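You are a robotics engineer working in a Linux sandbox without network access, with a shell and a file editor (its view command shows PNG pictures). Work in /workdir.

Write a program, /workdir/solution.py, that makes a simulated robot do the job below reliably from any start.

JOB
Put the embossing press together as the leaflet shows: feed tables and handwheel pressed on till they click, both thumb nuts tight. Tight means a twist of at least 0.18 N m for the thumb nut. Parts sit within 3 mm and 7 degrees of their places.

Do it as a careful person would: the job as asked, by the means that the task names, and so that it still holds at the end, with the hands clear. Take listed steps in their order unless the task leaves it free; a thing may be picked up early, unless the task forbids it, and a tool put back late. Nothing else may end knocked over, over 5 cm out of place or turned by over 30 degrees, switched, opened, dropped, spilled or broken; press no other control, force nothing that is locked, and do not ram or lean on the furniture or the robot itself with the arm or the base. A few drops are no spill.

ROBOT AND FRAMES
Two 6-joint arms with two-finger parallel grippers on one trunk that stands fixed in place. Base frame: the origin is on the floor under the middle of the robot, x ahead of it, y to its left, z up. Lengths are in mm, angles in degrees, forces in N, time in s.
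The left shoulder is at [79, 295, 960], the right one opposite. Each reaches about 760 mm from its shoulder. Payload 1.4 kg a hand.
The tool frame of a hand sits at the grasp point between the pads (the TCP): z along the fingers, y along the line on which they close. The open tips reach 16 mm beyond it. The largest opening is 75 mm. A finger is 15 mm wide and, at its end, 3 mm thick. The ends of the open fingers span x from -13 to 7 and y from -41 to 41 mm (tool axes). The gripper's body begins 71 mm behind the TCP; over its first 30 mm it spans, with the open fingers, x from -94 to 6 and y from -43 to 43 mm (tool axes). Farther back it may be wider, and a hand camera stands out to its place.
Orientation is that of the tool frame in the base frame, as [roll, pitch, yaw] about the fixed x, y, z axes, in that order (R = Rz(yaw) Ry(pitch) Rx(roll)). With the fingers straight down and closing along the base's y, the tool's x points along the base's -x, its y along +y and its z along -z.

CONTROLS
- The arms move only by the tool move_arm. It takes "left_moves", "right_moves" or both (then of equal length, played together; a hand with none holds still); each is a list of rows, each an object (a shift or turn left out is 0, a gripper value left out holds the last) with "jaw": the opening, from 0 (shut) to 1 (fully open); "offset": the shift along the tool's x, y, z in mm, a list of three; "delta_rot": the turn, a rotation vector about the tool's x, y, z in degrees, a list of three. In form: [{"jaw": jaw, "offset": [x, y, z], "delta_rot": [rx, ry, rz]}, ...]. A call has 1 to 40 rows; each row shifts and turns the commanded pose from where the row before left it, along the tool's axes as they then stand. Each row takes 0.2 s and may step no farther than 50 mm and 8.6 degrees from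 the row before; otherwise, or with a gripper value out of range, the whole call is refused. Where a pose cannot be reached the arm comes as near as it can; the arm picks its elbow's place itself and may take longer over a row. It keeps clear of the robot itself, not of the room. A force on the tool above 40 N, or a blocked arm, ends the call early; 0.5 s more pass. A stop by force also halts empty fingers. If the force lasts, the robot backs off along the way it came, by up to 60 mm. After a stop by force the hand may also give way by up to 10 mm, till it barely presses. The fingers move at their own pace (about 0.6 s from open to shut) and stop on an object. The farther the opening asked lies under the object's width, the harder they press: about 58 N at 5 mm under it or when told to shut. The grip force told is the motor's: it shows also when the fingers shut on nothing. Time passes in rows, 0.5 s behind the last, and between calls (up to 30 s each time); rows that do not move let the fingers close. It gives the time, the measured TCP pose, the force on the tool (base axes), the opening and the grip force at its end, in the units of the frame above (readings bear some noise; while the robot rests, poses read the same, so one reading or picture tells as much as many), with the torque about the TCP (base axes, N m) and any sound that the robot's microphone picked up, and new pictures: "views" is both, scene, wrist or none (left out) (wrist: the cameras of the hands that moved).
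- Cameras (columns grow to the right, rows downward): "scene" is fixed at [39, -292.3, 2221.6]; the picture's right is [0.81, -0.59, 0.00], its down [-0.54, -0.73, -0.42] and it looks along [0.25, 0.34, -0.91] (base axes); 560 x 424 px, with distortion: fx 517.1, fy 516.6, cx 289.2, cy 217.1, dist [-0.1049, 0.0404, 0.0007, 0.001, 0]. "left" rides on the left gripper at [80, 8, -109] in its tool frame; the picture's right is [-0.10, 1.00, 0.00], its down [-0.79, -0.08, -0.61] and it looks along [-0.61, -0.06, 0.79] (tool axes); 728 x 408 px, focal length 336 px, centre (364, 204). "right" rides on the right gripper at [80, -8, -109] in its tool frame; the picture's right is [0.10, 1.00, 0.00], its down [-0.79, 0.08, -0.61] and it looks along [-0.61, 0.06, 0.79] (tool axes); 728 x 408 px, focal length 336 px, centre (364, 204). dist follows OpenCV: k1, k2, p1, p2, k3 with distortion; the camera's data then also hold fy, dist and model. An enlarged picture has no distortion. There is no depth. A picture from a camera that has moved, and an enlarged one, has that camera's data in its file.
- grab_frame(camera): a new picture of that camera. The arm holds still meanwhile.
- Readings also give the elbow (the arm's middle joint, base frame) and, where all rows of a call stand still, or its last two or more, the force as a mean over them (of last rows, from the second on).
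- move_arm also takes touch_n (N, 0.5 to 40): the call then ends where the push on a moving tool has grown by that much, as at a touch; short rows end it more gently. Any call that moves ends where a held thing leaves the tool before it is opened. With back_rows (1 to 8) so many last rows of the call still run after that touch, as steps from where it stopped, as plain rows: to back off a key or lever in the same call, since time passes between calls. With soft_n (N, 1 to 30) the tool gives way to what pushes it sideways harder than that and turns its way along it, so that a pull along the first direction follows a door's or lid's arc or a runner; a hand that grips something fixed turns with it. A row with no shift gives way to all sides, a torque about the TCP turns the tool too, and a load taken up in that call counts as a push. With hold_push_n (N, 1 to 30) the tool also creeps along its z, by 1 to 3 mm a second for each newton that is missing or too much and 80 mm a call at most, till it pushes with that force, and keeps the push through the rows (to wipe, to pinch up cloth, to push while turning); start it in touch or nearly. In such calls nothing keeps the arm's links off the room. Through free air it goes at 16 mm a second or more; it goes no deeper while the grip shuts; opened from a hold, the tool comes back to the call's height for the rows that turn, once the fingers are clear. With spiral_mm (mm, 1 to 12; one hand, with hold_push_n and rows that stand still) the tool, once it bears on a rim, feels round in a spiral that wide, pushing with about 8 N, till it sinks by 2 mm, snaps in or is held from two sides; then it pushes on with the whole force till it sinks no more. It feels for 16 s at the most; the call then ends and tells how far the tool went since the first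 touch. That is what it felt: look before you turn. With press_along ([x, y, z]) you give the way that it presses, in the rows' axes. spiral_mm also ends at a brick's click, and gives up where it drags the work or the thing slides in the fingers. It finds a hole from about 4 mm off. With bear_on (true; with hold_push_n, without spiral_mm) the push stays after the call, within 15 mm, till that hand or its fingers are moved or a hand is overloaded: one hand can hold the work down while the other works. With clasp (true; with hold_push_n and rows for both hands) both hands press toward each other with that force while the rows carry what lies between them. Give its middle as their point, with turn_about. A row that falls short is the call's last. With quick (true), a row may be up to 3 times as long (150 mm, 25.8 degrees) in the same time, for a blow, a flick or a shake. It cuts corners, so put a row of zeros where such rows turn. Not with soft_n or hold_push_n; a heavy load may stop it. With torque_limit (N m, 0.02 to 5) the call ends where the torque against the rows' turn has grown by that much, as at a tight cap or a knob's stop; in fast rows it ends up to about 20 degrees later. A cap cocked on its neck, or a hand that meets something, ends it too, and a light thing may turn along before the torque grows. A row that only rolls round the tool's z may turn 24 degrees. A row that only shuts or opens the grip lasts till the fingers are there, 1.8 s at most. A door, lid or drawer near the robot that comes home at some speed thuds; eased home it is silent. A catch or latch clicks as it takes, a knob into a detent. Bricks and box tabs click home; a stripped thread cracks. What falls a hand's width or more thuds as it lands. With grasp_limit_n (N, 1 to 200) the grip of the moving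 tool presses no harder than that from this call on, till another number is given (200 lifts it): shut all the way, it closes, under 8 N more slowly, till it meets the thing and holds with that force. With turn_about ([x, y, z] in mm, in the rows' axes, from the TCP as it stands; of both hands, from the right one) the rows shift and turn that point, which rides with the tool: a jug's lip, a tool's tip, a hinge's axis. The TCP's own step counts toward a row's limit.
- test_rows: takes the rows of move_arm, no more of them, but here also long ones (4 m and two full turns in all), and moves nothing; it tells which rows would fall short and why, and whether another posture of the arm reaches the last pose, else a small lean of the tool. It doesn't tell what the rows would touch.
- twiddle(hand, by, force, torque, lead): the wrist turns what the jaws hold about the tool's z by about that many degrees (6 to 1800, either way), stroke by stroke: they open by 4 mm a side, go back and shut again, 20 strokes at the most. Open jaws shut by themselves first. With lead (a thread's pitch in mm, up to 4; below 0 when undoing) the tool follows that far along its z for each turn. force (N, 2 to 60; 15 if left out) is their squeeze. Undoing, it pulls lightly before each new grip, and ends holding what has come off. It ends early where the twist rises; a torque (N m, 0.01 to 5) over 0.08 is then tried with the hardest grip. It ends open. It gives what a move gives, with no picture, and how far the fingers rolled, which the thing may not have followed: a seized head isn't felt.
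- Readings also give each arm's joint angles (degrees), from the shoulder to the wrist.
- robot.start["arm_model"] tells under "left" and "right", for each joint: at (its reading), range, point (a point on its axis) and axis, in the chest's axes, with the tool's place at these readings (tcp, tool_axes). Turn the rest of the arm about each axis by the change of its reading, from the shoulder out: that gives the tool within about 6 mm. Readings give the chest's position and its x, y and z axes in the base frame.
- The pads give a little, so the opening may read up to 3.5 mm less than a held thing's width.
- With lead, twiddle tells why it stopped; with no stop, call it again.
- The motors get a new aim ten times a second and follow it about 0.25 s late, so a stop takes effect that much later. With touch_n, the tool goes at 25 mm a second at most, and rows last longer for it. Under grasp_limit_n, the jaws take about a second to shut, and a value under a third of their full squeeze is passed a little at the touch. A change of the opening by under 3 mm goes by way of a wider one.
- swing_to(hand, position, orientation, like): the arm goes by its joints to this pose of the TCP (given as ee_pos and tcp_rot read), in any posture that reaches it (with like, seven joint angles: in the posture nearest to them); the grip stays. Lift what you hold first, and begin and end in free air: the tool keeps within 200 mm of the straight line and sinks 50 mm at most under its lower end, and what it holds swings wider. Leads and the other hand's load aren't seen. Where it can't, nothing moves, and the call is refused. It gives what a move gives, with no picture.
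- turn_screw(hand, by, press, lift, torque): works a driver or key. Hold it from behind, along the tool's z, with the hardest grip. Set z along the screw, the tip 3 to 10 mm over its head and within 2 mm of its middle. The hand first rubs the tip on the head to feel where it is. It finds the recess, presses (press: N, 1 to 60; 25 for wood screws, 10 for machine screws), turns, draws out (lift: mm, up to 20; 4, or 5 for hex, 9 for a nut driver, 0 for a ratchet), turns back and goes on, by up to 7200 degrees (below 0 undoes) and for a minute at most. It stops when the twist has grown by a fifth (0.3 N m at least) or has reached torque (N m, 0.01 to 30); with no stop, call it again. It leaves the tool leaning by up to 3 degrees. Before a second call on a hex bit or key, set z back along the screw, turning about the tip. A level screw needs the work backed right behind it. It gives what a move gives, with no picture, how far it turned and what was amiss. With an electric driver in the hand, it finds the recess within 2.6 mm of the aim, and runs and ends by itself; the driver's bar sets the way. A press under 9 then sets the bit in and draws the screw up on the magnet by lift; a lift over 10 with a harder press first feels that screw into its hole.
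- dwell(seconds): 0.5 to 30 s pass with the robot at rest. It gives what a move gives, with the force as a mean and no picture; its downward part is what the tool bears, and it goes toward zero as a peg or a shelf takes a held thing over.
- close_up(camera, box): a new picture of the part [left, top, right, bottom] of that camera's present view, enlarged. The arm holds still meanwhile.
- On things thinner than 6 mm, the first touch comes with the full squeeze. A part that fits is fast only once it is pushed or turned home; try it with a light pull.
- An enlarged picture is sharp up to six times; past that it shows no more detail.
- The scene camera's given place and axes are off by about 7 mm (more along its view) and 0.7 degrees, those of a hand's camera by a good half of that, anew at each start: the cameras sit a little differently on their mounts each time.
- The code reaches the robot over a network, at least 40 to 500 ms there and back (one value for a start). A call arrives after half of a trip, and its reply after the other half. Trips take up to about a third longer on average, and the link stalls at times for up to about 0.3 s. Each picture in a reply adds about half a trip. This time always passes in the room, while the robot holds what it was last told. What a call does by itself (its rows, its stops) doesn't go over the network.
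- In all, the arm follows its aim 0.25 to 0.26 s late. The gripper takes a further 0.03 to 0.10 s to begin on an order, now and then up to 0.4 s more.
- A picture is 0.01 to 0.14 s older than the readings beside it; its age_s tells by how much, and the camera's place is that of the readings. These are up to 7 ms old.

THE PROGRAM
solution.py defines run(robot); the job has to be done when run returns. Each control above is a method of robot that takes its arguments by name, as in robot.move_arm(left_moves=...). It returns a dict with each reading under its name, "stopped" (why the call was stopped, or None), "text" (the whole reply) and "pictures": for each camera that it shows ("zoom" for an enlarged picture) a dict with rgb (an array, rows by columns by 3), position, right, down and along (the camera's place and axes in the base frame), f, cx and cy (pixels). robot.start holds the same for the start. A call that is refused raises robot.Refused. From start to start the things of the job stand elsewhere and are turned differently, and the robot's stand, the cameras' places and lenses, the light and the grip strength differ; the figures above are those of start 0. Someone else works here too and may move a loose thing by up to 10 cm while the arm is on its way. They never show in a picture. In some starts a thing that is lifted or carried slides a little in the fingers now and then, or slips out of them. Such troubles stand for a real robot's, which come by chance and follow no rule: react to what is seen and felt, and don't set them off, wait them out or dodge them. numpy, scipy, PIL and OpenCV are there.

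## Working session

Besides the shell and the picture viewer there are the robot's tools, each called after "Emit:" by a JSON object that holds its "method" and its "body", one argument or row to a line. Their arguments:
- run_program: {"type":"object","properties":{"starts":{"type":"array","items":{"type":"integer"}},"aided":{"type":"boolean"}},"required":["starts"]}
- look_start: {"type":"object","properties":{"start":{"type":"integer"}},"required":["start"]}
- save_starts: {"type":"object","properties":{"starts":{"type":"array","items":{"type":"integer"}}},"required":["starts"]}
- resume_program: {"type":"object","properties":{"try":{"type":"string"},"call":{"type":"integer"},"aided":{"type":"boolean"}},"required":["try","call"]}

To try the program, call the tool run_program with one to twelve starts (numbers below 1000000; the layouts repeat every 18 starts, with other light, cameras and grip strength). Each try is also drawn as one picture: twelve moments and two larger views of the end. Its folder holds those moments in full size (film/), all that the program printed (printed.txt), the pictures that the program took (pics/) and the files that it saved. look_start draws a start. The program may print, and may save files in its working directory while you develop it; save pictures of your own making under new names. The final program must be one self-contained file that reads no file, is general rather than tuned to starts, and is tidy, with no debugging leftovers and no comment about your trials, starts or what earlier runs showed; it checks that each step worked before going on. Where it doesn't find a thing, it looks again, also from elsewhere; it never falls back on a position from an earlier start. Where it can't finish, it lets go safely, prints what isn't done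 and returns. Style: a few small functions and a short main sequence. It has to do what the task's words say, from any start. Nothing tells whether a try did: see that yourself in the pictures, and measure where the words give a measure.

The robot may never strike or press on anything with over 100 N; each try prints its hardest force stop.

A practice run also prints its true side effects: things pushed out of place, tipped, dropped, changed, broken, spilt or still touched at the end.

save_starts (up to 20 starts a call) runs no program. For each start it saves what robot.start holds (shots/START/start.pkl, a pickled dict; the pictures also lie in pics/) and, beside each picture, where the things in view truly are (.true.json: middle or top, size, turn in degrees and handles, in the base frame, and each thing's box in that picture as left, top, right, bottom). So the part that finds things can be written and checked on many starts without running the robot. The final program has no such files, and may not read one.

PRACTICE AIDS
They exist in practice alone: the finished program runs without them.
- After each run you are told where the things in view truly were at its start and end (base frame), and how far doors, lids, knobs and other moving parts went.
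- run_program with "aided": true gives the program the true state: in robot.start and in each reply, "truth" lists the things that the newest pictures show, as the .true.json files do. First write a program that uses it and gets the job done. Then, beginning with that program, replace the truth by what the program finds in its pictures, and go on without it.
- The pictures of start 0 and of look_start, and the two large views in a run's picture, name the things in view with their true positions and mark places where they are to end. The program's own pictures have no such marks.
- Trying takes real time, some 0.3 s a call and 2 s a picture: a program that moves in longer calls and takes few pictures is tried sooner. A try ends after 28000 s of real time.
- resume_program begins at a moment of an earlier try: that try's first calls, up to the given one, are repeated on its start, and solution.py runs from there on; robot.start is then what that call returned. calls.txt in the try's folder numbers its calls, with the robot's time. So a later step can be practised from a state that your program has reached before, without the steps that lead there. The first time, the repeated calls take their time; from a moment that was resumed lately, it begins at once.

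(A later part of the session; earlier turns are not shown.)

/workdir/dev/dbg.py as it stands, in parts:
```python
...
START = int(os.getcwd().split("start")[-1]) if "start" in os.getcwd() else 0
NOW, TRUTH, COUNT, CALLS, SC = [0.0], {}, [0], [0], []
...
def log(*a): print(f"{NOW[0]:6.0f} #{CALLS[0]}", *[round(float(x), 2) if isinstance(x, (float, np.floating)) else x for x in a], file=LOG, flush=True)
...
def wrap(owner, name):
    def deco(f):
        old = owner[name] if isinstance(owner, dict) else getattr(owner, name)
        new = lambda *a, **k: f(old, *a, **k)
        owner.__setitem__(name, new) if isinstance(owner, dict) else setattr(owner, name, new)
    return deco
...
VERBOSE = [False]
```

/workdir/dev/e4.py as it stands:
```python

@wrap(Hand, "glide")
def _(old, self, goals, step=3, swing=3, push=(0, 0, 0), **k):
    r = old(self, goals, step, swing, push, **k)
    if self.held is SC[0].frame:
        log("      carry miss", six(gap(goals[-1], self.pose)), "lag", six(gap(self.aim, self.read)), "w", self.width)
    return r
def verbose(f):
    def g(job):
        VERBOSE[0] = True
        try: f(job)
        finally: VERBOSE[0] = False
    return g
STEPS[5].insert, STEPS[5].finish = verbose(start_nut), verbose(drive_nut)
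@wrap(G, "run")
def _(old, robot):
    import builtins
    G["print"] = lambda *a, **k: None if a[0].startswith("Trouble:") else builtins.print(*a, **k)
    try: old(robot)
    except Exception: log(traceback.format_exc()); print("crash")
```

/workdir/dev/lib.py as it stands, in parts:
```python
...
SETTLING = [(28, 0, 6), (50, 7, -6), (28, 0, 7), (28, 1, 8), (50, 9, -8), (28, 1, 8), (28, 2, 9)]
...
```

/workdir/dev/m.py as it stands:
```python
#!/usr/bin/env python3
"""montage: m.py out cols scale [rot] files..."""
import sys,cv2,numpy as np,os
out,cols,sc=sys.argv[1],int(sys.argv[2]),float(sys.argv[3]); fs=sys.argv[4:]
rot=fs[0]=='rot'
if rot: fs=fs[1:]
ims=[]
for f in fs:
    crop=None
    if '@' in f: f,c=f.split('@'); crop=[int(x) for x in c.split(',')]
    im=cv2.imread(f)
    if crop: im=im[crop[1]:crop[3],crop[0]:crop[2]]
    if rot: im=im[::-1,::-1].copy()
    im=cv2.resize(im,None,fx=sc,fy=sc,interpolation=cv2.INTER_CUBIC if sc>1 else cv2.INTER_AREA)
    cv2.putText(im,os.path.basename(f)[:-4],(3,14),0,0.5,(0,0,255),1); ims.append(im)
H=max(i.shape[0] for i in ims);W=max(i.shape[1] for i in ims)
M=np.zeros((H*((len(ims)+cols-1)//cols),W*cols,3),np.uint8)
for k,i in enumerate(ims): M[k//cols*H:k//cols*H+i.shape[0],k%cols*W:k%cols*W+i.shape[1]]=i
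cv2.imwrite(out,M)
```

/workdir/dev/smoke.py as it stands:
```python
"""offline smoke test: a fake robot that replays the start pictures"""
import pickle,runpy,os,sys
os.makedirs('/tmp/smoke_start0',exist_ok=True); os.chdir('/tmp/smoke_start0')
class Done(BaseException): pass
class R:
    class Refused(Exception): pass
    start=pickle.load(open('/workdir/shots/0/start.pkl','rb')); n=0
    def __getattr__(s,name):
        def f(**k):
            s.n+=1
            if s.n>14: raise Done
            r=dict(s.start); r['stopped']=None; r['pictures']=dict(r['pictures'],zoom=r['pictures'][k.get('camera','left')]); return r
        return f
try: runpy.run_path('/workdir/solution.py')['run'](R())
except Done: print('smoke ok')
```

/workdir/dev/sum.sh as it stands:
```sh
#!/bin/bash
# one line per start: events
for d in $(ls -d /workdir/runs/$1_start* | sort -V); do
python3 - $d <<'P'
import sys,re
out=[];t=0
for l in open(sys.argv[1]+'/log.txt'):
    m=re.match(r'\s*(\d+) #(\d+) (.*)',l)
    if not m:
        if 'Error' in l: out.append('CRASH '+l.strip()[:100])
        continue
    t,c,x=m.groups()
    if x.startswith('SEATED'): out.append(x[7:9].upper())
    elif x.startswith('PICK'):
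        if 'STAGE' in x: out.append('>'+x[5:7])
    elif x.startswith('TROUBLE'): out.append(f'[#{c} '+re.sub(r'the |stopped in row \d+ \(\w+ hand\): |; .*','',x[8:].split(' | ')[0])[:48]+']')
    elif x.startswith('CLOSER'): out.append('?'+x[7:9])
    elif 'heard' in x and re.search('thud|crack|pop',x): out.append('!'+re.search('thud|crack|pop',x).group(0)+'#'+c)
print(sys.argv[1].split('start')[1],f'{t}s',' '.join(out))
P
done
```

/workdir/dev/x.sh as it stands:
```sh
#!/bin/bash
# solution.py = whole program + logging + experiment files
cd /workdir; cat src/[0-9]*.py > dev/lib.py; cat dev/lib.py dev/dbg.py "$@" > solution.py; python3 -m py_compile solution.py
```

```bash
cd /workdir; cat > dev/e6.py <<'E'

@wrap(G, "retighten")
def _(old, job):
    log("RETIGHTEN"); VERBOSE[0] = True
    try: return old(job)
    finally: VERBOSE[0] = False; log("RETIGHTENED")
@wrap(G, "press_table")
def _(old, job): log("press table", job.hand.side, job.grasp.tilt, job.grasp.width); old(job)
if START % 2: SETTLING[:2] = SETTLING[1::-1]
@wrap(Fitting, "slope")
def _(old, self, T):
    r = old(self, T)
    if self.part.kind == "block": log("  slope", r, "steel", TRUTH.get("steel", [{}])[0].get("centre"), "frame", TRUTH.get("frame", [{}])[0].get("centre"))
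    return r
E
bash dev/x.sh dev/e4.py dev/e6.py; python3 dev/smoke.py 2>&1 | tail -5; cd dev; cat dry.py | head -30; (timeout 500 python3 dry.py 16 0.0 2>&1 | tail -25)
```

```text
smoke ok
"""offline: whole control flow on an ideal robot with stubbed vision and random troubles"""
import sys,traceback,numpy as np,lib
from lib import *
from t2 import layout
from t1 import load
s,chance=int(sys.argv[1]),float(sys.argv[2]); rng=np.random.default_rng(int(sys.argv[3]) if sys.argv[3:] else 0)
r,_=load(s); H,B,F,P=layout(s,np.random.default_rng(s)); SC=[]; want=[0]; ALL=list(P)
class Robot:
    class Refused(Exception): pass
    start=r.start; T={h.side:h.read for h in H}; w={'left':75,'right':75}; n=0; tq=0; slow=0
    def reply(s,text='',stopped=None):
        s.n+=1; d=dict(text=text,stopped=stopped)
        for k,T in s.T.items(): d.update({k+'_ee_pos':T[:3,3],k+'_tcp_rot':Rotation.from_matrix(T[:3,:3]).as_euler('xyz',True),k+'_torque':[0,0,s.tq],k+'_grip_width':s.w[k],k+'_grasp_force':20*(s.w[k]==want[0])})
        return d
    def move_arm(s,**k):
        side='left' if 'left_moves' in k else 'right'; rows=k[side+'_moves']; assert 1<=len(rows)<=40; text=''; st=[f.name for f in traceback.extract_stack()]
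        for row in rows:
            assert np.linalg.norm(row['offset'])<=50 and np.linalg.norm(row['delta_rot'])<=8.6
            s.T[side]=s.T[side]@pose(row['offset'],spin(np.radians(row['delta_rot']))[:3,:3])
            if 'jaw' in row: s.w[side]=row['jaw']*75 or want[0]
        h=[h for h in SC[0].hands if h.side==side][0]
        if 'press' in st: text='heard: a snap'
        if h.held and h.held.kind!='frame' and rng.random()<chance: s.w[side]=0; print('  (slip)',st[-4:-1])
        s.slow=s.slow+1 if 'tighten' in st else 0; s.tq=0.05*s.slow
        return s.reply(text,'force' if rng.random()<chance/2 else None)
    def swing_to(s,hand,position,orientation): s.T[hand]=pose(position,Rotation.from_euler('xyz',orientation,True).as_matrix()); return s.reply()
    def dwell(s,seconds): return s.reply()
class V:
    pass
Hand.look=lambda self,*a:V(); Hand.give=lambda *a:np.zeros(6); lib.FRICTION=FRICTION*0
fra> tab tab nut> blo> blo> fra> ste blo blo> blo bra bri> bri nut nut> nut whe The press is put together.
513 [True, True]
```

Emit:
{"method": "run_program", "body": {
  "starts": [263,264,267,268,269,252,254,256,258,261,265,266],
  "aided": true
}}

```text
start 263: the program ran to its end; ended at 1173 s after 652 calls; force stops 0; side effects: none; picture: runs/024_start263/film.png
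truly, at the start (base frame, mm): press frame middle [389.0, 58.0, 814.0], turned -90.0 degrees; steel roller middle [451.0, 232.0, 780.0], turned 180.0 degrees; brass roller middle [516.0, 240.0, 780.0], turned 180.0 degrees; bearing block middle [542.0, 135.0, 775.0], turned 3.0 degrees; bearing block middle [343.0, -177.0, 775.0], turned 61.0 degrees; bridge bar middle [402.0, -321.0, 770.0], turned 146.0 degrees; feed table middle [377.0, 285.0, 781.0], turned -93.0 degrees; thumb nut middle [387.0, -103.0, 774.0], turned -32.0 degrees; feed table middle [324.0, 186.0, 780.0], turned 43.0 degrees; thumb nut middle [519.0, 61.0, 774.0], turned 18.0 degrees; handwheel middle [441.0, -195.0, 790.0], turned 180.0 degrees; press leaflet middle [480.0, 590.0, 893.0], turned -68.0 degrees; grey kit board middle [445.0, 50.0, 765.0], turned -90.0 degrees; rest block middle [520.0, -145.0, 773.0], turned -90.0 degrees; tag die middle [612.0, -99.0, 764.0], turned -98.0 degrees; tree die middle [617.0, -153.0, 764.0], turned -84.0 degrees
truly, at the end (base frame, mm): press frame middle [372.0, 19.0, 814.0], turned -61.0 degrees; steel roller middle [375.0, 12.0, 798.0], turned 29.0 degrees; brass roller middle [372.0, 20.0, 826.0], turned -151.0 degrees; bearing block middle [347.0, 63.0, 812.0], turned -61.0 degrees; bridge bar middle [372.0, 19.0, 843.0], turned -61.0 degrees; feed table middle [404.0, 37.0, 796.0], turned -61.0 degrees; thumb nut middle [336.0, 56.0, 861.0], turned 73.0 degrees; feed table middle [340.0, 1.0, 796.0], turned -61.0 degrees; thumb nut middle [408.0, -18.0, 861.0], turned 98.0 degrees; handwheel middle [408.0, -46.0, 798.0], turned -151.0 degrees; press leaflet middle [480.0, 590.0, 893.0], turned -68.0 degrees
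The press is put together.

start 264: the program ran to its end; ended at 1354 s after 766 calls; force stops 0; side effects: none; picture: runs/024_start264/film.png
truly, at the start (base frame, mm): press frame middle [380.0, 0.0, 814.0], turned -90.0 degrees; steel roller middle [351.0, 182.0, 780.0], turned 180.0 degrees; brass roller middle [416.0, 190.0, 780.0], turned 180.0 degrees; bearing block middle [224.0, -40.0, 770.0], turned -100.0 degrees; bearing block middle [398.0, -98.0, 775.0], turned -174.0 degrees; bridge bar middle [420.0, -195.0, 778.0], turned -90.0 degrees; feed table middle [222.0, 217.0, 780.0], turned -177.0 degrees; thumb nut middle [286.0, -198.0, 774.0], turned 142.0 degrees; feed table middle [262.0, 38.0, 781.0], turned 121.0 degrees; thumb nut middle [226.0, -174.0, 770.0], turned 59.0 degrees; handwheel middle [341.0, -245.0, 790.0], turned 180.0 degrees; grey kit board middle [345.0, 0.0, 765.0], turned -90.0 degrees; rest block middle [420.0, -195.0, 773.0], turned -90.0 degrees; tag die middle [512.0, -149.0, 764.0], turned -98.0 degrees; tree die middle [517.0, -203.0, 764.0], turned -84.0 degrees; cutting plate middle [545.0, 181.0, 761.0], turned -85.0 degrees
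truly, at the end (base frame, mm): press frame middle [391.0, 19.0, 814.0], turned -77.0 degrees; steel roller middle [393.0, 12.0, 798.0], turned -167.0 degrees; brass roller middle [391.0, 20.0, 827.0], turned -167.0 degrees; bearing block middle [380.0, 68.0, 812.0], turned -77.0 degrees; bearing block middle [403.0, -30.0, 812.0], turned -77.0 degrees; bridge bar middle [392.0, 20.0, 843.0], turned -77.0 degrees; feed table middle [355.0, 11.0, 796.0], turned 103.0 degrees; thumb nut middle [416.0, -27.0, 861.0], turned 167.0 degrees; feed table middle [428.0, 27.0, 796.0], turned 103.0 degrees; thumb nut middle [367.0, 65.0, 861.0], turned -157.0 degrees; handwheel middle [409.0, -53.0, 798.0], turned -167.0 degrees; press leaflet middle [380.0, 540.0, 893.0], turned -68.0 degrees; card blank middle [520.0, -380.0, 760.0], turned -93.0 degrees; card blank middle [530.0, -470.0, 760.0], turned -83.0 degrees; rest block middle [420.0, -195.0, 773.0], turned -90.0 degrees; card blank middle [525.0, -295.0, 760.0], turned -86.0 degrees
The press is put together.

start 267: the program ran to its end; ended at 1334 s after 743 calls; force stops 0; side effects: none; picture: runs/024_start267/film.png
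truly, at the start (base frame, mm): press frame middle [528.0, -113.0, 813.0], turned 175.0 degrees; steel roller middle [451.0, 82.0, 780.0], turned 180.0 degrees; brass roller middle [516.0, 90.0, 780.0], turned 180.0 degrees; bearing block middle [399.0, -396.0, 772.0], turned 65.0 degrees; bearing block middle [358.0, -158.0, 775.0], turned -71.0 degrees; bridge bar middle [520.0, -295.0, 778.0], turned -90.0 degrees; feed table middle [327.0, 113.0, 780.0], turned -175.0 degrees; thumb nut middle [328.0, -280.0, 771.0], turned -138.0 degrees; feed table middle [353.0, -60.0, 781.0], turned 141.0 degrees; thumb nut middle [373.0, -339.0, 774.0], turned -96.0 degrees; handwheel middle [441.0, -345.0, 790.0], turned 180.0 degrees; press leaflet middle [480.0, 440.0, 893.0], turned -68.0 degrees; grey kit board middle [445.0, -100.0, 765.0], turned -90.0 degrees; rest block middle [520.0, -295.0, 773.0], turned -90.0 degrees; tag die middle [612.0, -249.0, 764.0], turned -98.0 degrees; tree die middle [617.0, -303.0, 764.0], turned -84.0 degrees
truly, at the end (base frame, mm): press frame middle [450.0, -88.0, 814.0], turned -76.0 degrees; steel roller middle [452.0, -94.0, 798.0], turned 14.0 degrees; brass roller middle [451.0, -87.0, 827.0], turned 14.0 degrees; bearing block middle [462.0, -136.0, 812.0], turned -76.0 degrees; bridge bar middle [450.0, -87.0, 843.0], turned 103.0 degrees; feed table middle [414.0, -96.0, 796.0], turned 103.0 degrees; thumb nut middle [475.0, -133.0, 861.0], turned -70.0 degrees; feed table middle [486.0, -79.0, 796.0], turned 104.0 degrees; thumb nut middle [425.0, -42.0, 861.0], turned -69.0 degrees; handwheel middle [468.0, -160.0, 798.0], turned -166.0 degrees; press leaflet middle [480.0, 440.0, 893.0], turned -68.0 degrees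; rest block middle [520.0, -295.0, 773.0], turned -90.0 degrees; card blank middle [620.0, -480.0, 760.0], turned -93.0 degrees
The press is put together.

start 268: the program ran to its end; ended at 1621 s after 819 calls; force stops 0; side effects: none; picture: runs/024_start268/film.png
truly, at the start (base frame, mm): press frame middle [505.0, 60.0, 814.0], turned -52.0 degrees; steel roller middle [551.0, 232.0, 780.0], turned 180.0 degrees; brass roller middle [616.0, 240.0, 780.0], turned -180.0 degrees; bearing block middle [454.0, -179.0, 775.0], turned 173.0 degrees; bearing block middle [619.0, -38.0, 775.0], turned 6.0 degrees; bridge bar middle [620.0, -145.0, 778.0], turned -90.0 degrees; feed table middle [418.0, 292.0, 779.0], turned 83.0 degrees; thumb nut middle [510.0, -84.0, 774.0], turned -32.0 degrees; feed table middle [413.0, 206.0, 775.0], turned -89.0 degrees; thumb nut middle [564.0, -327.0, 768.0], turned -149.0 degrees; handwheel middle [541.0, -195.0, 790.0], turned 180.0 degrees; grey kit board middle [545.0, 50.0, 765.0], turned -90.0 degrees
truly, at the end (base frame, mm): press frame middle [475.0, 82.0, 814.0], turned -105.0 degrees; steel roller middle [473.0, 75.0, 798.0], turned -15.0 degrees; brass roller middle [475.0, 83.0, 827.0], turned 165.0 degrees; bearing block middle [488.0, 130.0, 812.0], turned 75.0 degrees; bridge bar middle [476.0, 81.0, 843.0], turned 75.0 degrees; feed table middle [440.0, 91.0, 796.0], turned 74.0 degrees; thumb nut middle [475.0, 134.0, 861.0], turned -7.0 degrees; feed table middle [511.0, 72.0, 796.0], turned -105.0 degrees; thumb nut middle [475.0, 30.0, 861.0], turned -129.0 degrees; handwheel middle [456.0, 10.0, 798.0], turned 165.0 degrees; press leaflet middle [580.0, 590.0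, 893.0], turned -68.0 degrees
The press is put together.

start 269: the program ran to its end; ended at 1224 s after 677 calls; force stops 0; side effects: none; picture: runs/024_start269/film.png
truly, at the start (base frame, mm): press frame middle [430.0, -50.0, 814.0], turned -90.0 degrees; steel roller middle [401.0, 132.0, 780.0], turned 180.0 degrees; brass roller middle [466.0, 140.0, 780.0], turned 180.0 degrees; bearing block middle [494.0, -351.0, 770.0], turned -179.0 degrees; bearing block middle [488.0, 43.0, 775.0], turned -104.0 degrees; bridge bar middle [419.0, -414.0, 770.0], turned 92.0 degrees; feed table middle [311.0, 170.0, 781.0], turned 147.0 degrees; thumb nut middle [276.0, -210.0, 769.0], turned -131.0 degrees; feed table middle [303.0, 19.0, 781.0], turned 141.0 degrees; thumb nut middle [305.0, -369.0, 768.0], turned -156.0 degrees; handwheel middle [391.0, -295.0, 790.0], turned 180.0 degrees; grey kit board middle [395.0, -50.0, 765.0], turned -90.0 degrees; rest block middle [470.0, -245.0, 773.0], turned -90.0 degrees; tag die middle [562.0, -199.0, 764.0], turned -98.0 degrees; tree die middle [567.0, -253.0, 764.0], turned -84.0 degrees; cutting plate middle [595.0, 131.0, 761.0], turned -85.0 degrees
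truly, at the end (base frame, mm): press frame middle [394.0, -73.0, 814.0], turned -46.0 degrees; steel roller middle [399.0, -78.0, 798.0], turned -136.0 degrees; brass roller middle [394.0, -72.0, 827.0], turned -136.0 degrees; bearing block middle [429.0, -109.0, 812.0], turned -46.0 degrees; bearing block middle [359.0, -37.0, 812.0], turned 134.0 degrees; bridge bar middle [394.0, -74.0, 843.0], turned 134.0 degrees; feed table middle [367.0, -99.0, 796.0], turned 134.0 degrees; thumb nut middle [438.0, -100.0, 861.0], turned 23.0 degrees; feed table middle [420.0, -47.0, 796.0], turned 134.0 degrees; thumb nut middle [349.0, -47.0, 861.0], turned -11.0 degrees; handwheel middle [445.0, -127.0, 798.0], turned -136.0 degrees; press leaflet middle [430.0, 490.0, 893.0], turned -68.0 degrees; rest block middle [470.0, -245.0, 773.0], turned -90.0 degrees; card blank middle [570.0, -430.0, 760.0], turned -93.0 degrees; card blank middle [575.0, -345.0, 760.0], turned -86.0 degrees; card blank middle [580.0, -520.0, 760.0], turned -83.0 degrees
The press is put together.

start 252: the program ran to its end; ended at 1333 s after 782 calls; force stops 0; side effects: none; picture: runs/024_start252/film.png
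truly, at the start (base frame, mm): press frame middle [480.0, 100.0, 814.0], turned -90.0 degrees; steel roller middle [451.0, 282.0, 780.0], turned 180.0 degrees; brass roller middle [516.0, 290.0, 780.0], turned 180.0 degrees; bearing block middle [398.0, -209.0, 769.0], turned 89.0 degrees; bearing block middle [546.0, 13.0, 775.0], turned 162.0 degrees; bridge bar middle [520.0, -95.0, 778.0], turned -90.0 degrees; feed table middle [315.0, 322.0, 779.0], turned 96.0 degrees; thumb nut middle [402.0, -53.0, 774.0], turned -73.0 degrees; feed table middle [375.0, 133.0, 781.0], turned -96.0 degrees; thumb nut middle [517.0, -195.0, 770.0], turned -1.0 degrees; handwheel middle [441.0, -145.0, 790.0], turned 180.0 degrees; grey kit board middle [445.0, 100.0, 765.0], turned -90.0 degrees; card blank middle [630.0, -370.0, 760.0], turned -83.0 degrees; card blank middle [620.0, -280.0, 760.0], turned -93.0 degrees; cutting plate middle [645.0, 281.0, 761.0], turned -85.0 degrees; rest block middle [520.0, -95.0, 773.0], turned -90.0 degrees
truly, at the end (base frame, mm): press frame middle [380.0, 72.0, 814.0], turned -78.0 degrees; steel roller middle [381.0, 65.0, 798.0], turned -168.0 degrees; brass roller middle [525.0, 288.0, 780.0], turned -1.0 degrees; bearing block middle [390.0, 23.0, 812.0], turned 102.0 degrees; bearing block middle [370.0, 121.0, 812.0], turned 102.0 degrees; bridge bar middle [522.0, -98.0, 778.0], turned -91.0 degrees; feed table middle [416.0, 79.0, 796.0], turned 102.0 degrees; thumb nut middle [405.0, -53.0, 774.0], turned -74.0 degrees; feed table middle [344.0, 65.0, 796.0], turned -79.0 degrees; thumb nut middle [515.0, -196.0, 770.0], turned -1.0 degrees; handwheel middle [442.0, -146.0, 790.0], turned 179.0 degrees; press leaflet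 middle [480.0, 640.0, 893.0], turned -68.0 degrees; grey kit board middle [451.0, 99.0, 765.0], turned -91.0 degrees
Not done: brass roller, bridge bar, thumb nuts, handwheel.

start 254: the program ran to its end; ended at 1299 s after 659 calls; force stops 0; side effects: none; picture: runs/024_start254/film.png
truly, at the start (base frame, mm): press frame middle [590.0, -46.0, 814.0], turned -112.0 degrees; steel roller middle [551.0, 132.0, 780.0], turned 180.0 degrees; brass roller middle [616.0, 140.0, 780.0], turned 180.0 degrees; bearing block middle [456.0, -292.0, 775.0], turned -98.0 degrees; bearing block middle [465.0, -356.0, 771.0], turned -97.0 degrees; bridge bar middle [589.0, -368.0, 770.0], turned 157.0 degrees; feed table middle [469.0, 210.0, 781.0], turned -162.0 degrees; thumb nut middle [598.0, -177.0, 774.0], turned 55.0 degrees; feed table middle [419.0, -148.0, 779.0], turned 101.0 degrees; thumb nut middle [415.0, 53.0, 768.0], turned -160.0 degrees; handwheel middle [541.0, -295.0, 790.0], turned 180.0 degrees; press leaflet middle [580.0, 490.0, 893.0], turned -68.0 degrees
truly, at the end (base frame, mm): press frame middle [475.0, -87.0, 814.0], turned -77.0 degrees; steel roller middle [477.0, -95.0, 798.0], turned 13.0 degrees; brass roller middle [476.0, -86.0, 827.0], turned -167.0 degrees; bearing block middle [487.0, -136.0, 812.0], turned -77.0 degrees; bridge bar middle [476.0, -88.0, 843.0], turned 103.0 degrees; feed table middle [439.0, -96.0, 796.0], turned 103.0 degrees; thumb nut middle [500.0, -133.0, 861.0], turned 110.0 degrees; feed table middle [511.0, -79.0, 796.0], turned 103.0 degrees; thumb nut middle [451.0, -42.0, 861.0], turned -94.0 degrees; handwheel middle [492.0, -160.0, 798.0], turned -166.0 degrees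; press leaflet middle [580.0, 490.0, 893.0], turned -68.0 degrees
The press is put together.

start 256: the program ran to its end; ended at 1420 s after 654 calls; force stops 0; side effects: none; picture: runs/024_start256/film.png
truly, at the start (base frame, mm): press frame middle [445.0, -24.0, 814.0], turned -177.0 degrees; steel roller middle [401.0, 132.0, 780.0], turned 180.0 degrees; brass roller middle [466.0, 140.0, 780.0], turned 180.0 degrees; bearing block middle [262.0, -205.0, 769.0], turned -72.0 degrees; bearing block middle [306.0, -392.0, 769.0], turned 157.0 degrees; bridge bar middle [470.0, -245.0, 778.0], turned -90.0 degrees; feed table middle [295.0, 158.0, 781.0], turned 92.0 degrees; thumb nut middle [401.0, -414.0, 768.0], turned -96.0 degrees; feed table middle [273.0, -75.0, 780.0], turned -51.0 degrees; thumb nut middle [266.0, -269.0, 768.0], turned -98.0 degrees; handwheel middle [391.0, -295.0, 790.0], turned 180.0 degrees; press leaflet middle [430.0, 490.0, 893.0], turned -68.0 degrees; rest block middle [470.0, -245.0, 773.0], turned -90.0 degrees; grey kit board middle [395.0, -50.0, 765.0], turned -90.0 degrees; tag die middle [562.0, -199.0, 764.0], turned -98.0 degrees; tree die middle [567.0, -253.0, 764.0], turned -84.0 degrees
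truly, at the end (base frame, mm): press frame middle [421.0, -31.0, 814.0], turned -75.0 degrees; steel roller middle [422.0, -38.0, 798.0], turned 15.0 degrees; brass roller middle [421.0, -30.0, 827.0], turned -165.0 degrees; bearing block middle [434.0, -80.0, 812.0], turned -76.0 degrees; bearing block middle [408.0, 18.0, 812.0], turned 105.0 degrees; bridge bar middle [422.0, -32.0, 843.0], turned -75.0 degrees; feed table middle [385.0, -41.0, 796.0], turned -76.0 degrees; thumb nut middle [447.0, -76.0, 861.0], turned -10.0 degrees; feed table middle [457.0, -22.0, 796.0], turned -76.0 degrees; thumb nut middle [395.0, 14.0, 861.0], turned -2.0 degrees; handwheel middle [439.0, -103.0, 798.0], turned -165.0 degrees; press leaflet middle [430.0, 490.0, 893.0], turned -68.0 degrees; rest block middle [469.0, -245.0, 773.0], turned -90.0 degrees; card blank middle [570.0, -430.0, 760.0], turned -93.0 degrees; card blank middle [575.0, -345.0, 760.0], turned -86.0 degrees; card blank middle [580.0, -520.0, 760.0], turned -83.0 degrees
The press is put together.

start 258: the program ran to its end; ended at 1110 s after 597 calls; force stops 0; side effects: none; picture: runs/024_start258/film.png
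truly, at the start (base frame, mm): press frame middle [465.0, 30.0, 814.0], turned 51.0 degrees; steel roller middle [401.0, 232.0, 780.0], turned 180.0 degrees; brass roller middle [466.0, 240.0, 780.0], turned 180.0 degrees; bearing block middle [325.0, 103.0, 775.0], turned 132.0 degrees; bearing block middle [255.0, -1.0, 769.0], turned -173.0 degrees; bridge bar middle [470.0, -145.0, 778.0], turned -90.0 degrees; feed table middle [296.0, 212.0, 781.0], turned -74.0 degrees; thumb nut middle [392.0, -304.0, 768.0], turned 84.0 degrees; feed table middle [275.0, -80.0, 780.0], turned -92.0 degrees; thumb nut middle [324.0, -190.0, 774.0], turned 113.0 degrees; handwheel middle [391.0, -195.0, 790.0], turned 180.0 degrees; grey kit board middle [395.0, 50.0, 765.0], turned -90.0 degrees; rest block middle [470.0, -145.0, 773.0], turned -90.0 degrees; tag die middle [562.0, -99.0, 764.0], turned -98.0 degrees; tree die middle [567.0, -153.0, 764.0], turned -84.0 degrees; cutting plate middle [595.0, 231.0, 761.0], turned -85.0 degrees
truly, at the end (base frame, mm): press frame middle [389.0, -7.0, 814.0], turned -76.0 degrees; steel roller middle [392.0, -14.0, 798.0], turned -166.0 degrees; brass roller middle [390.0, -7.0, 827.0], turned -166.0 degrees; bearing block middle [401.0, -56.0, 812.0], turned 104.0 degrees; bearing block middle [377.0, 42.0, 812.0], turned -76.0 degrees; bridge bar middle [389.0, -7.0, 843.0], turned 104.0 degrees; feed table middle [425.0, 2.0, 796.0], turned -76.0 degrees; thumb nut middle [415.0, -52.0, 861.0], turned 168.0 degrees; feed table middle [354.0, -16.0, 796.0], turned 104.0 degrees; thumb nut middle [364.0, 38.0, 861.0], turned -153.0 degrees; handwheel middle [408.0, -79.0, 798.0], turned -166.0 degrees; press leaflet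 middle [430.0, 590.0, 893.0], turned -68.0 degrees; card blank middle [580.0, -420.0, 760.0], turned -83.0 degrees; card blank middle [570.0, -330.0, 760.0], turned -93.0 degrees; rest block middle [468.0, -146.0, 773.0], turned -90.0 degrees
The press is put together.

start 261: the program ran to its end; ended at 1307 s after 638 calls; force stops 0; side effects: none; picture: runs/024_start261/film.png
truly, at the start (base frame, mm): press frame middle [530.0, -112.0, 813.0], turned -177.0 degrees; steel roller middle [451.0, 82.0, 780.0], turned 180.0 degrees; brass roller middle [516.0, 90.0, 780.0], turned 180.0 degrees; bearing block middle [320.0, -345.0, 769.0], turned 62.0 degrees; bearing block middle [383.0, -221.0, 775.0], turned 89.0 degrees; bridge bar middle [520.0, -295.0, 778.0], turned -90.0 degrees; feed table middle [377.0, 135.0, 781.0], turned -93.0 degrees; thumb nut middle [340.0, -238.0, 774.0], turned 74.0 degrees; feed table middle [417.0, -148.0, 781.0], turned -119.0 degrees; thumb nut middle [329.0, -87.0, 772.0], turned -119.0 degrees; handwheel middle [441.0, -345.0, 790.0], turned 180.0 degrees; press leaflet middle [480.0, 440.0, 893.0], turned -68.0 degrees; grey kit board middle [445.0, -100.0, 765.0], turned -90.0 degrees; rest block middle [520.0, -295.0, 773.0], turned -90.0 degrees; tag die middle [612.0, -249.0, 764.0], turned -98.0 degrees; tree die middle [617.0, -303.0, 764.0], turned -84.0 degrees
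truly, at the end (base frame, mm): press frame middle [451.0, -85.0, 814.0], turned -76.0 degrees; steel roller middle [453.0, -92.0, 798.0], turned -166.0 degrees; brass roller middle [450.0, -85.0, 827.0], turned 14.0 degrees; bearing block middle [463.0, -134.0, 812.0], turned 104.0 degrees; bridge bar middle [451.0, -86.0, 843.0], turned 104.0 degrees; feed table middle [487.0, -76.0, 796.0], turned -76.0 degrees; thumb nut middle [426.0, -40.0, 861.0], turned 115.0 degrees; feed table middle [415.0, -94.0, 796.0], turned -76.0 degrees; thumb nut middle [476.0, -131.0, 861.0], turned 139.0 degrees; handwheel middle [470.0, -157.0, 798.0], turned -166.0 degrees; press leaflet middle [480.0, 440.0, 893.0], turned -68.0 degrees; rest block middle [517.0, -295.0, 773.0], turned -91.0 degrees
The press is put together.

start 265: the program ran to its end; ended at 1381 s after 710 calls; force stops 0; side effects: none; picture: runs/024_start265/film.png
truly, at the start (base frame, mm): press frame middle [519.0, -1.0, 814.0], turned -69.0 degrees; steel roller middle [451.0, 182.0, 780.0], turned 180.0 degrees; brass roller middle [516.0, 190.0, 780.0], turned 180.0 degrees; bearing block middle [306.0, 51.0, 769.0], turned -28.0 degrees; bearing block middle [359.0, -22.0, 775.0], turned 107.0 degrees; bridge bar middle [520.0, -195.0, 778.0], turned -90.0 degrees; feed table middle [374.0, -81.0, 781.0], turned -100.0 degrees; thumb nut middle [417.0, -188.0, 774.0], turned 12.0 degrees; feed table middle [385.0, 110.0, 781.0], turned -51.0 degrees; thumb nut middle [328.0, -247.0, 771.0], turned 43.0 degrees; handwheel middle [441.0, -245.0, 790.0], turned 180.0 degrees; grey kit board middle [445.0, 0.0, 765.0], turned -90.0 degrees; rest block middle [520.0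, -195.0, 773.0], turned -90.0 degrees; tag die middle [612.0, -149.0, 764.0], turned -98.0 degrees; tree die middle [617.0, -203.0, 764.0], turned -84.0 degrees; cutting plate middle [645.0, 181.0, 761.0], turned -85.0 degrees
truly, at the end (base frame, mm): press frame middle [373.0, -51.0, 814.0], turned -59.0 degrees; steel roller middle [376.0, -58.0, 798.0], turned 31.0 degrees; brass roller middle [373.0, -50.0, 827.0], turned -149.0 degrees; bearing block middle [399.0, -94.0, 812.0], turned -58.0 degrees; bearing block middle [347.0, -8.0, 812.0], turned -59.0 degrees; bridge bar middle [374.0, -52.0, 843.0], turned -59.0 degrees; feed table middle [405.0, -32.0, 796.0], turned -59.0 degrees; thumb nut middle [411.0, -87.0, 861.0], turned 66.0 degrees; feed table middle [341.0, -71.0, 796.0], turned -59.0 degrees; thumb nut middle [336.0, -16.0, 861.0], turned 165.0 degrees; handwheel middle [411.0, -115.0, 798.0], turned 31.0 degrees; press leaflet middle [480.0, 540.0, 893.0], turned -68.0 degrees; rest block middle [518.0, -195.0, 773.0], turned -91.0 degrees
The press is put together.

start 266: the program ran to its end; ended at 1226 s after 652 calls; force stops 0; side effects: none; picture: runs/024_start266/film.png
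truly, at the start (base frame, mm): press frame middle [437.0, -38.0, 813.0], turned 166.0 degrees; steel roller middle [351.0, 132.0, 780.0], turned 180.0 degrees; brass roller middle [416.0, 140.0, 780.0], turned 180.0 degrees; bearing block middle [463.0, -160.0, 772.0], turned -8.0 degrees; bearing block middle [286.0, -11.0, 775.0], turned 13.0 degrees; bridge bar middle [237.0, -335.0, 770.0], turned 100.0 degrees; feed table middle [277.0, 185.0, 781.0], turned -93.0 degrees; thumb nut middle [448.0, -319.0, 774.0], turned -51.0 degrees; feed table middle [238.0, -6.0, 781.0], turned 94.0 degrees; thumb nut middle [238.0, -124.0, 774.0], turned -107.0 degrees; handwheel middle [341.0, -295.0, 790.0], turned 180.0 degrees; grey kit board middle [345.0, -50.0, 765.0], turned -90.0 degrees; rest block middle [420.0, -245.0, 773.0], turned -90.0 degrees; tag die middle [512.0, -199.0, 764.0], turned -98.0 degrees; tree die middle [517.0, -253.0, 764.0], turned -84.0 degrees; die tray middle [540.0, -225.0, 765.0], turned -87.0 degrees
truly, at the end (base frame, mm): press frame middle [411.0, -34.0, 814.0], turned -77.0 degrees; steel roller middle [412.0, -41.0, 798.0], turned -167.0 degrees; brass roller middle [410.0, -34.0, 827.0], turned 13.0 degrees; bearing block middle [400.0, 15.0, 812.0], turned 103.0 degrees; bearing block middle [422.0, -83.0, 812.0], turned -77.0 degrees; bridge bar middle [411.0, -35.0, 843.0], turned -78.0 degrees; feed table middle [375.0, -43.0, 796.0], turned -78.0 degrees; thumb nut middle [387.0, 11.0, 861.0], turned 80.0 degrees; feed table middle [447.0, -26.0, 796.0], turned 103.0 degrees; thumb nut middle [435.0, -80.0, 861.0], turned -10.0 degrees; handwheel middle [427.0, -107.0, 798.0], turned -167.0 degrees; press leaflet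 middle [380.0, 492.0, 893.0], turned -68.0 degrees; rest block middle [420.0, -245.0, 773.0], turned -90.0 degrees; card blank middle [520.0, -430.0, 760.0], turned -93.0 degrees; card blank middle [525.0, -345.0, 760.0], turned -86.0 degrees; card blank middle [530.0, -520.0, 760.0], turned -83.0 degrees
The press is put together.
```

```bash
cd /workdir; bash dev/sum.sh 024 | cut -c1-900; grep -E "PICK|TROUBLE|have brass|locate brass|plan_slide 0|carry" runs/024_start252/log.txt | head -40 | cut -c1-200
```

```text
252 1333s ?nu ?nu [#204 table lies otherwise than it seemed] [#215 table lies otherwise than it seemed] TA !pop#347 TA >fr >fr [#376 left hand is held up] >fr >fr ST [#462 block lies otherwise than it seemed] BL BL [#545 fingers missed brass] [#564 fingers missed brass] [#580 left hand is held up] [#595 fingers missed brass] [#610 brass is not where it was] [#626 left hand is held up] [#641 fingers missed brass] [#657 left hand is held up] [#672 fingers missed brass] [#687 brass lies otherwise than it seemed] [#702 fingers missed brass] [#717 brass lies otherwise than it seemed] [#732 fingers missed brass] [#748 left hand is held up] [#763 fingers missed brass] [#778 brass lies otherwise than it seemed]
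254 1299s ?wh >fr TA TA >fr ST BL >bl [#267 block lies otherwise than it seemed] BL BR >br BR NU NU WH
256 1419s ?wh ?br ?br >fr TA TA ST BL BL BR BR NU NU WH
258 1110s ?wh >fr >fr TA TA ST BL BL BR BR NU NU WH
261 1307s ?bl ?wh >fr TA TA >fr ST BL BL BR BR NU NU WH
263 1173s ?wh >fr TA TA >fr !pop#238 ST BL BL BR BR NU NU WH
264 1354s ?nu ?wh ?ta >fr TA >ta TA ST BL BL BR BR [#434 nut lies otherwise than it seemed] NU >nu NU WH
265 1381s ?wh >fr TA [#149 table lies otherwise than it seemed] [#160 table lies otherwise than it seemed] TA >bl >fr ST BL BL BR BR NU NU WH
266 1226s ?bl >fr TA TA ST BL >bl BL BR BR NU NU WH
267 1334s ?ta ?wh >fr TA TA >fr ST BL >bl BL BR BR NU NU WH
268 1621s ?bl ?wh >fr TA TA ST BL >bl BL BR >br BR >nu NU >nu NU WH
269 1224s ?wh >fr TA TA ST [#231 block does not go in] BL BL BR BR NU NU WH
   292 #197    have brass [456.4 312.5 780.4  91.3   4.2]
   292 #197 plan_slide 0 [448.5 130.5 768.6 -89.    4.6] 9.07 None 1.1s
   292 #197 PICK table left cost 3.1 w40 tilt-20 skew0 from [324.8 156.5 781.8 -95.2   5.6] to [412.7 127.9 797.6 -89.    4.6] SEAT
   311 #204 TROUBLE the table lies otherwise than it seemed | look_before_picking < pick < install < watched
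   322 #210    have brass [456.4 312.5 780.4  91.3   4.2]
   322 #210 PICK table left cost 3.3 w40 tilt-20 skew0 from [259.8 330.7 776.3 -83.5   6. ] to [412.7 130.2 797.6 -88.7   5.5] SEAT
   332 #215 TROUBLE the table lies otherwise than it seemed | look_before_picking < pick < install < watched
   343 #221    have brass [456.4 312.5 780.4  91.3   4.2]
   343 #221 PICK table left cost 2.0 w58 tilt-10 skew0 from [278.  329.5 775.6  96.7   5.6] to [485.3 129.4 793.   91.    5.5] SEAT
   427 #271 PICK table left cost 2.9 w40 tilt-20 skew0 from [346.2 151.  781.6 -95.2   4.3] to [419.6 112.2 804.2 -88.5   5.1] SEAT
   554 #353 plan_slide 0 [453.  116.5 767.8 -88.8   4.4] 3.6 frame left cost 0.3 w11.9 tilt0 skew0 from [453.  116.5 767.8 -88.8   4.4] to [339.4  86.6 764.7 -76.5   0. ] STAGE 0.9s
   554 #353 PICK frame left cost 0.3 w11.9 tilt0 skew0 from [453.  116.5 767.8 -88.8   4.4] to [339.4  86.6 764.7 -76.5   0. ] STAGE
   575 #362       carry miss [-19.5   0.5  -2.3  -0.3   4.4   0.1] lag [ -1.3 -34.9  44.3 -11.7  -0.8  -1.2] w 12.5
   577 #363       carry miss [-18.3   2.2  -8.    0.3   3.6  -0.1] lag [  9.  -33.7  37.2 -10.4  -3.5  -1. ] w 12.5
   578 #364       carry miss [ -0.7  -0.3 -10.2  -0.    0.1  -0.1] lag [ 31.2 -39.8  32.6 -11.2  -7.3  -0.6] w 12.5
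   588 #371 plan_slide 0 [348.1 102.4 769.5 -76.1   5.1] 3.14 frame left cost 0.5 w11.9 tilt0 skew0 from [348.1 102.4 769.5 -76.1   5.1] to [339.4  86.6 764.7 -76.5   0. ] STAGE 0.7s
   588 #371 PICK frame left cost 0.5 w11.9 tilt0 skew0 from [348.1 102.4 769.5 -76.1   5.1] to [339.4  86.6 764.7 -76.5   0. ] STAGE
   598 #376 TROUBLE the left hand is held up | land < pick < slide_frame < position_frame < watched
   604 #382    have brass [456.4 312.5 780.4  91.3   4.2]
   604 #382 plan_slide 0 [348.5 101.4 769.3 -76.1   5.2] 3.14 frame left cost 0.5 w11.9 tilt0 skew0 from [348.5 101.4 769.3 -76.1   5.2] to [339.4  86.6 764.7 -76.5   0. ] STAGE 0.6s
   604 #382 PICK frame left cost 0.5 w11.9 tilt0 skew0 from [348.5 101.4 769.3 -76.1   5.2] to [339.4  86.6 764.7 -76.5   0. ] STAGE
   617 #389       carry miss [-8.9  0.2 -0.2  0.2  1.7 -0.4] lag [  9.4 -35.2  47.  -11.1  -3.8  -1.4] w 12.5
   619 #390       carry miss [-9.7 -0.4 -6.8  0.1  2.7 -0.1] lag [ 17.5 -36.   38.5 -10.4  -4.7  -1. ] w 12.5
   620 #391       carry miss [-1.   0.1 -8.9  0.2  0.2 -0.2] lag [ 28.5 -38.2  31.  -10.7  -6.8  -0.9] w 12.8
   630 #398 plan_slide 0 [340.9 104.5 768.5 -76.1   4.8] 3.14 frame right cost 0.3 w11.9 tilt0 skew0 from [340.9 104.5 768.5 -76.1   4.8] to [339.4  86.6 764.7 -76.5   0. ] STAGE 0.7s
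   630 #398 PICK frame right cost 0.3 w11.9 tilt0 skew0 from [340.9 104.5 768.5 -76.1   4.8] to [339.4  86.6 764.7 -76.5   0. ] STAGE
   655 #409       carry miss [-4.5 -7.9 -5.4 -1.6  1.6 -0.1] lag [-3.2 14.8 55.4  8.2  0.3  0.4] w 12.1
   657 #410       carry miss [ -9.1 -10.6 -14.4  -3.2   2.4   1.1] lag [-1.8 16.6 43.9  5.9 -1.3  1.2] w 12.1
   658 #411       carry miss [ -5.7  -1.5 -13.6  -0.6   1.3  -0.2] lag [ 7.2 31.8 37.6  9.2 -2.8  0.7] w 12.0
   668 #418 plan_slide 0 [341.1 100.7 770.  -76.8   4.3] 3.5 None 0.7s
   668 #418 PICK steel left cost 4.5 w28 tilt-10 skew0 from [414.9 322.5 781.3 -87.9   8.9] to [342.5  98.9 800.1 -76.8   4.3] SEAT
   733 #454 PICK block right cost 3.6 w21 tilt-10 skew0 from [ 361.2 -174.6  767.5   88.6    3.4] to [364.2  44.2 812.  104.2   4.6] SEAT
   750 #462 TROUBLE the block lies otherwise than it seemed | look_before_picking < pick < install < watched
   760 #468    have brass [456.4 312.5 780.4  91.3   4.2]
   760 #468 PICK block right cost 3.8 w21 tilt-10 skew0 from [ 376.1 -185.3  767.5  -91.     3.6] to [353.4  50.6 810.  -76.6   4.8] SEAT
   806 #497 PICK block right cost 10.6 w21 tilt-30 skew0 from [514.6  48.  773.7 -16.9   4.7] to [335.6 143.7 821.6 -76.9   4.4] SEAT
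   868 #533 PICK brass left cost 0.7 w28 tilt-10 skew0 from [456.4 312.5 780.4 -88.7   4.2] to [348.3  91.5 826.4 -76.2   4.3] SEAT
   888 #541 locate brass 18 0.59 253 moved [-10.1  -2.6  -3.8   0.7   4.2   0.1] true[515.0, 290.0, 780.0] y180.0 t90 err[-68.7  20.   -3.4] o223_l_brass 0.3s
   897 #545 TROUBLE the fingers missed the brass | pick < install < watched
   912 #555    have brass [462.1 314.4 781.2  91.6   5.1]
```

```bash
cd /workdir; head -32 runs/024_start252/log.txt | cut -c1-230; cd runs/024_start252; ls o00* o01[0-2]* | grep jpg | tr '\n' ' '; python3 ../../dev/m.py /workdir/dev/a.png 3 0.66 o00[1-9]*.jpg
```

```text
     7 #5 look left o001_wide [-38.8   4.6  85.7  79.8  -1.  -38.5]
     7 #5 board 0.65 277 [460.1 102.7 774.7   3.2   3.4] true[445.0, 100.0, 765.0] y-90.0 t0 err[15.3  2.7  6.7]
     7 #5    learn left [-0.   0.1  0.1  2.5  1.1 -0.1] board [436.2 109.5 765.8   3.3   0. ] frame False
     7 #6 look left o002_wide [-38.8   4.6  85.7  79.8  -1.  -38.5]
     7 #7 recognise frame [489.8 105.9 791. ] -> 0.74 1573 [471.7 110.4 767.1  93.5   0.3] true[480.0, 100.0, 814.0] y-90.0 t0 err[-8.3 10.4  1.4] o003_r_frame 1.7s
    15 #10 locate frame 30 0.76 1514 moved [-0.  -8.7  0.2  0.5 -0.2 -0.2] true[480.0, 100.0, 814.0] y-90.0 t0 err[-8.3  1.6  1.3] o004_l_frame 0.5s
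    15 #10    lettering 0
    15 #10    learn left [-0.   0.2  0.1  2.3  1.2  0.1] board [437.2 106.5 765.6   3.1   0. ] frame [472.8 100.3 766.2  93.1   0.7]
    20 #13 locate frame 30 0.76 1539 moved [ 0.2 -3.4  0.8 -1.1  0.   0.3] true[480.0, 100.0, 814.0] y-90.0 t0 err[-7.  -3.1  1.2] o005_l_frame 0.5s
    20 #13    lettering 0
    20 #13    learn left [-0.   0.2  0.3  2.2  1.6  3.2] board [436.5  99.6 765.4  -0.    0. ] frame [470.7  97.1 766.4  90.1   0.2]
    32 #18 look right o006_wide [49.3  0.1 99.  62.5  2.3 49. ]
    32 #18 board 0.6 281 [459.6 180.5 785.6   0.1   7.4] true[445.0, 100.0, 765.0] y-90.0 t0 err[15.  80.3 17.6]
    32 #18    learn right [-1.7 -1.1  0.2  4.9 -5.3  3.3] board [427.3 155.6 764.5  -1.8   0. ] frame [457.3 130.5 767.   90.3   3.8]
    37 #21 locate frame 30 0.78 1524 moved [  2.1 -21.3  12.6  -0.4   0.8   0. ] true[480.0, 100.0, 814.0] y-90.0 t0 err[-20.3   8.9  12.4] o007_l_frame 0.6s
    37 #21    lettering -0.5
    37 #21    learn right [ 0.4  0.   0.8  2.7 -5.1  4.9] board [419.2 167.6 763.8  -1.5   0. ] frame [449.3 130.2 768.5  91.    4.6]
    42 #24 locate frame 30 0.77 1615 moved [-1.5 -2.   1.8 -0.5  0.4 -0.3] true[480.0, 100.0, 814.0] y-90.0 t0 err[-31.9  27.8   2.9] o008_l_frame 0.6s
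    42 #24    lettering 0
    42 #24    learn right [ 0.5  0.   1.1  2.3 -5.1  4.9] board [418.6 168.5 763.9  -1.5   0. ] frame [448.5 130.5 768.6  91.    4.6]
    54 #29 look left o009_wide [ 4.7  5.8 90.5 76.7  0.8  2.3]
    54 #30 recognise bridge [455.2  -9.7 781. ] -> 0.63 357 [452.  -29.4 780.1  89.7   3. ] true[520.0, -95.0, 778.0] y-90.0 t0 err[-67.8  65.5   0.8] o010_r_bridge 0.8s
    54 #30    plausible 0.76
    54 #31 recognise bridge [366.6 141.1 781. ] -> 0.51 373 [379.6 127.3 789.6  88.7   5.4] true[520.0, -95.0, 778.0] y-90.0 t0 err[-140.1  222.5   10.7] o011_r_bridge 0.7s
    54 #32 recognise bridge [407.3 538.6 781. ] -> 0.45 389 [409.8 536.7 737.3 110.7   6.5] true[520.0, -95.0, 778.0] y-90.0 t0 err[-109.8  631.8  -41.5] o012_r_bridge 0.7s
    54 #33 recognise bridge [364.2  83.6 781. ] -> 0.56 349 [383.1  97.8 781.1  91.2   4.3] true[520.0, -95.0, 778.0] y-90.0 t0 err[-136.7  192.6    2. ] o013_r_bridge 0.7s
    54 #34 recognise bridge [438.5  45.3 781. ] -> 0.42 318 [449.5  24.6 793.7  87.9   3. ] true[520.0, -95.0, 778.0] y-90.0 t0 err[-70.5 119.8  14.1] o014_r_bridge 0.8s
    54 #34    plausible 0.28
    54 #35 recognise bridge [654.  390.1 781. ] -> 0.6 398 [647.7 380.3 745.5  -1.6   3.8] true[520.0, -95.0, 778.0] y-90.0 t0 err[127.8 475.  -33.7] o015_r_bridge 0.7s
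    54 #36 recognise wheel [346.8  -0.6 790. ] -> 0.38 178 [342.3 -12.3 790.5 -12.1   4.6] true[441.0, -145.0, 790.0] y180.0 t90 err[-98.7 132.8   0.5] o016_r_wheel 0.6s
    54 #37 recognise brass [453.5 306.2 780. ] -> 0.73 296 [463.9 311.7 769.   91.3   4.2] true[516.0, 290.0, 780.0] y180.0 t90 err[-52.1  21.7 -11. ] o017_r_brass 0.8s
    54 #37    plausible 1.37
o001_wide.jpg o002_wide.jpg o003_r_frame.jpg o004_l_frame.jpg o005_l_frame.jpg o006_wide.jpg o007_l_frame.jpg o008_l_frame.jpg o009_wide.jpg o010_r_bridge.jpg o011_r_bridge.jpg o012_r_bridge.jpg 
```

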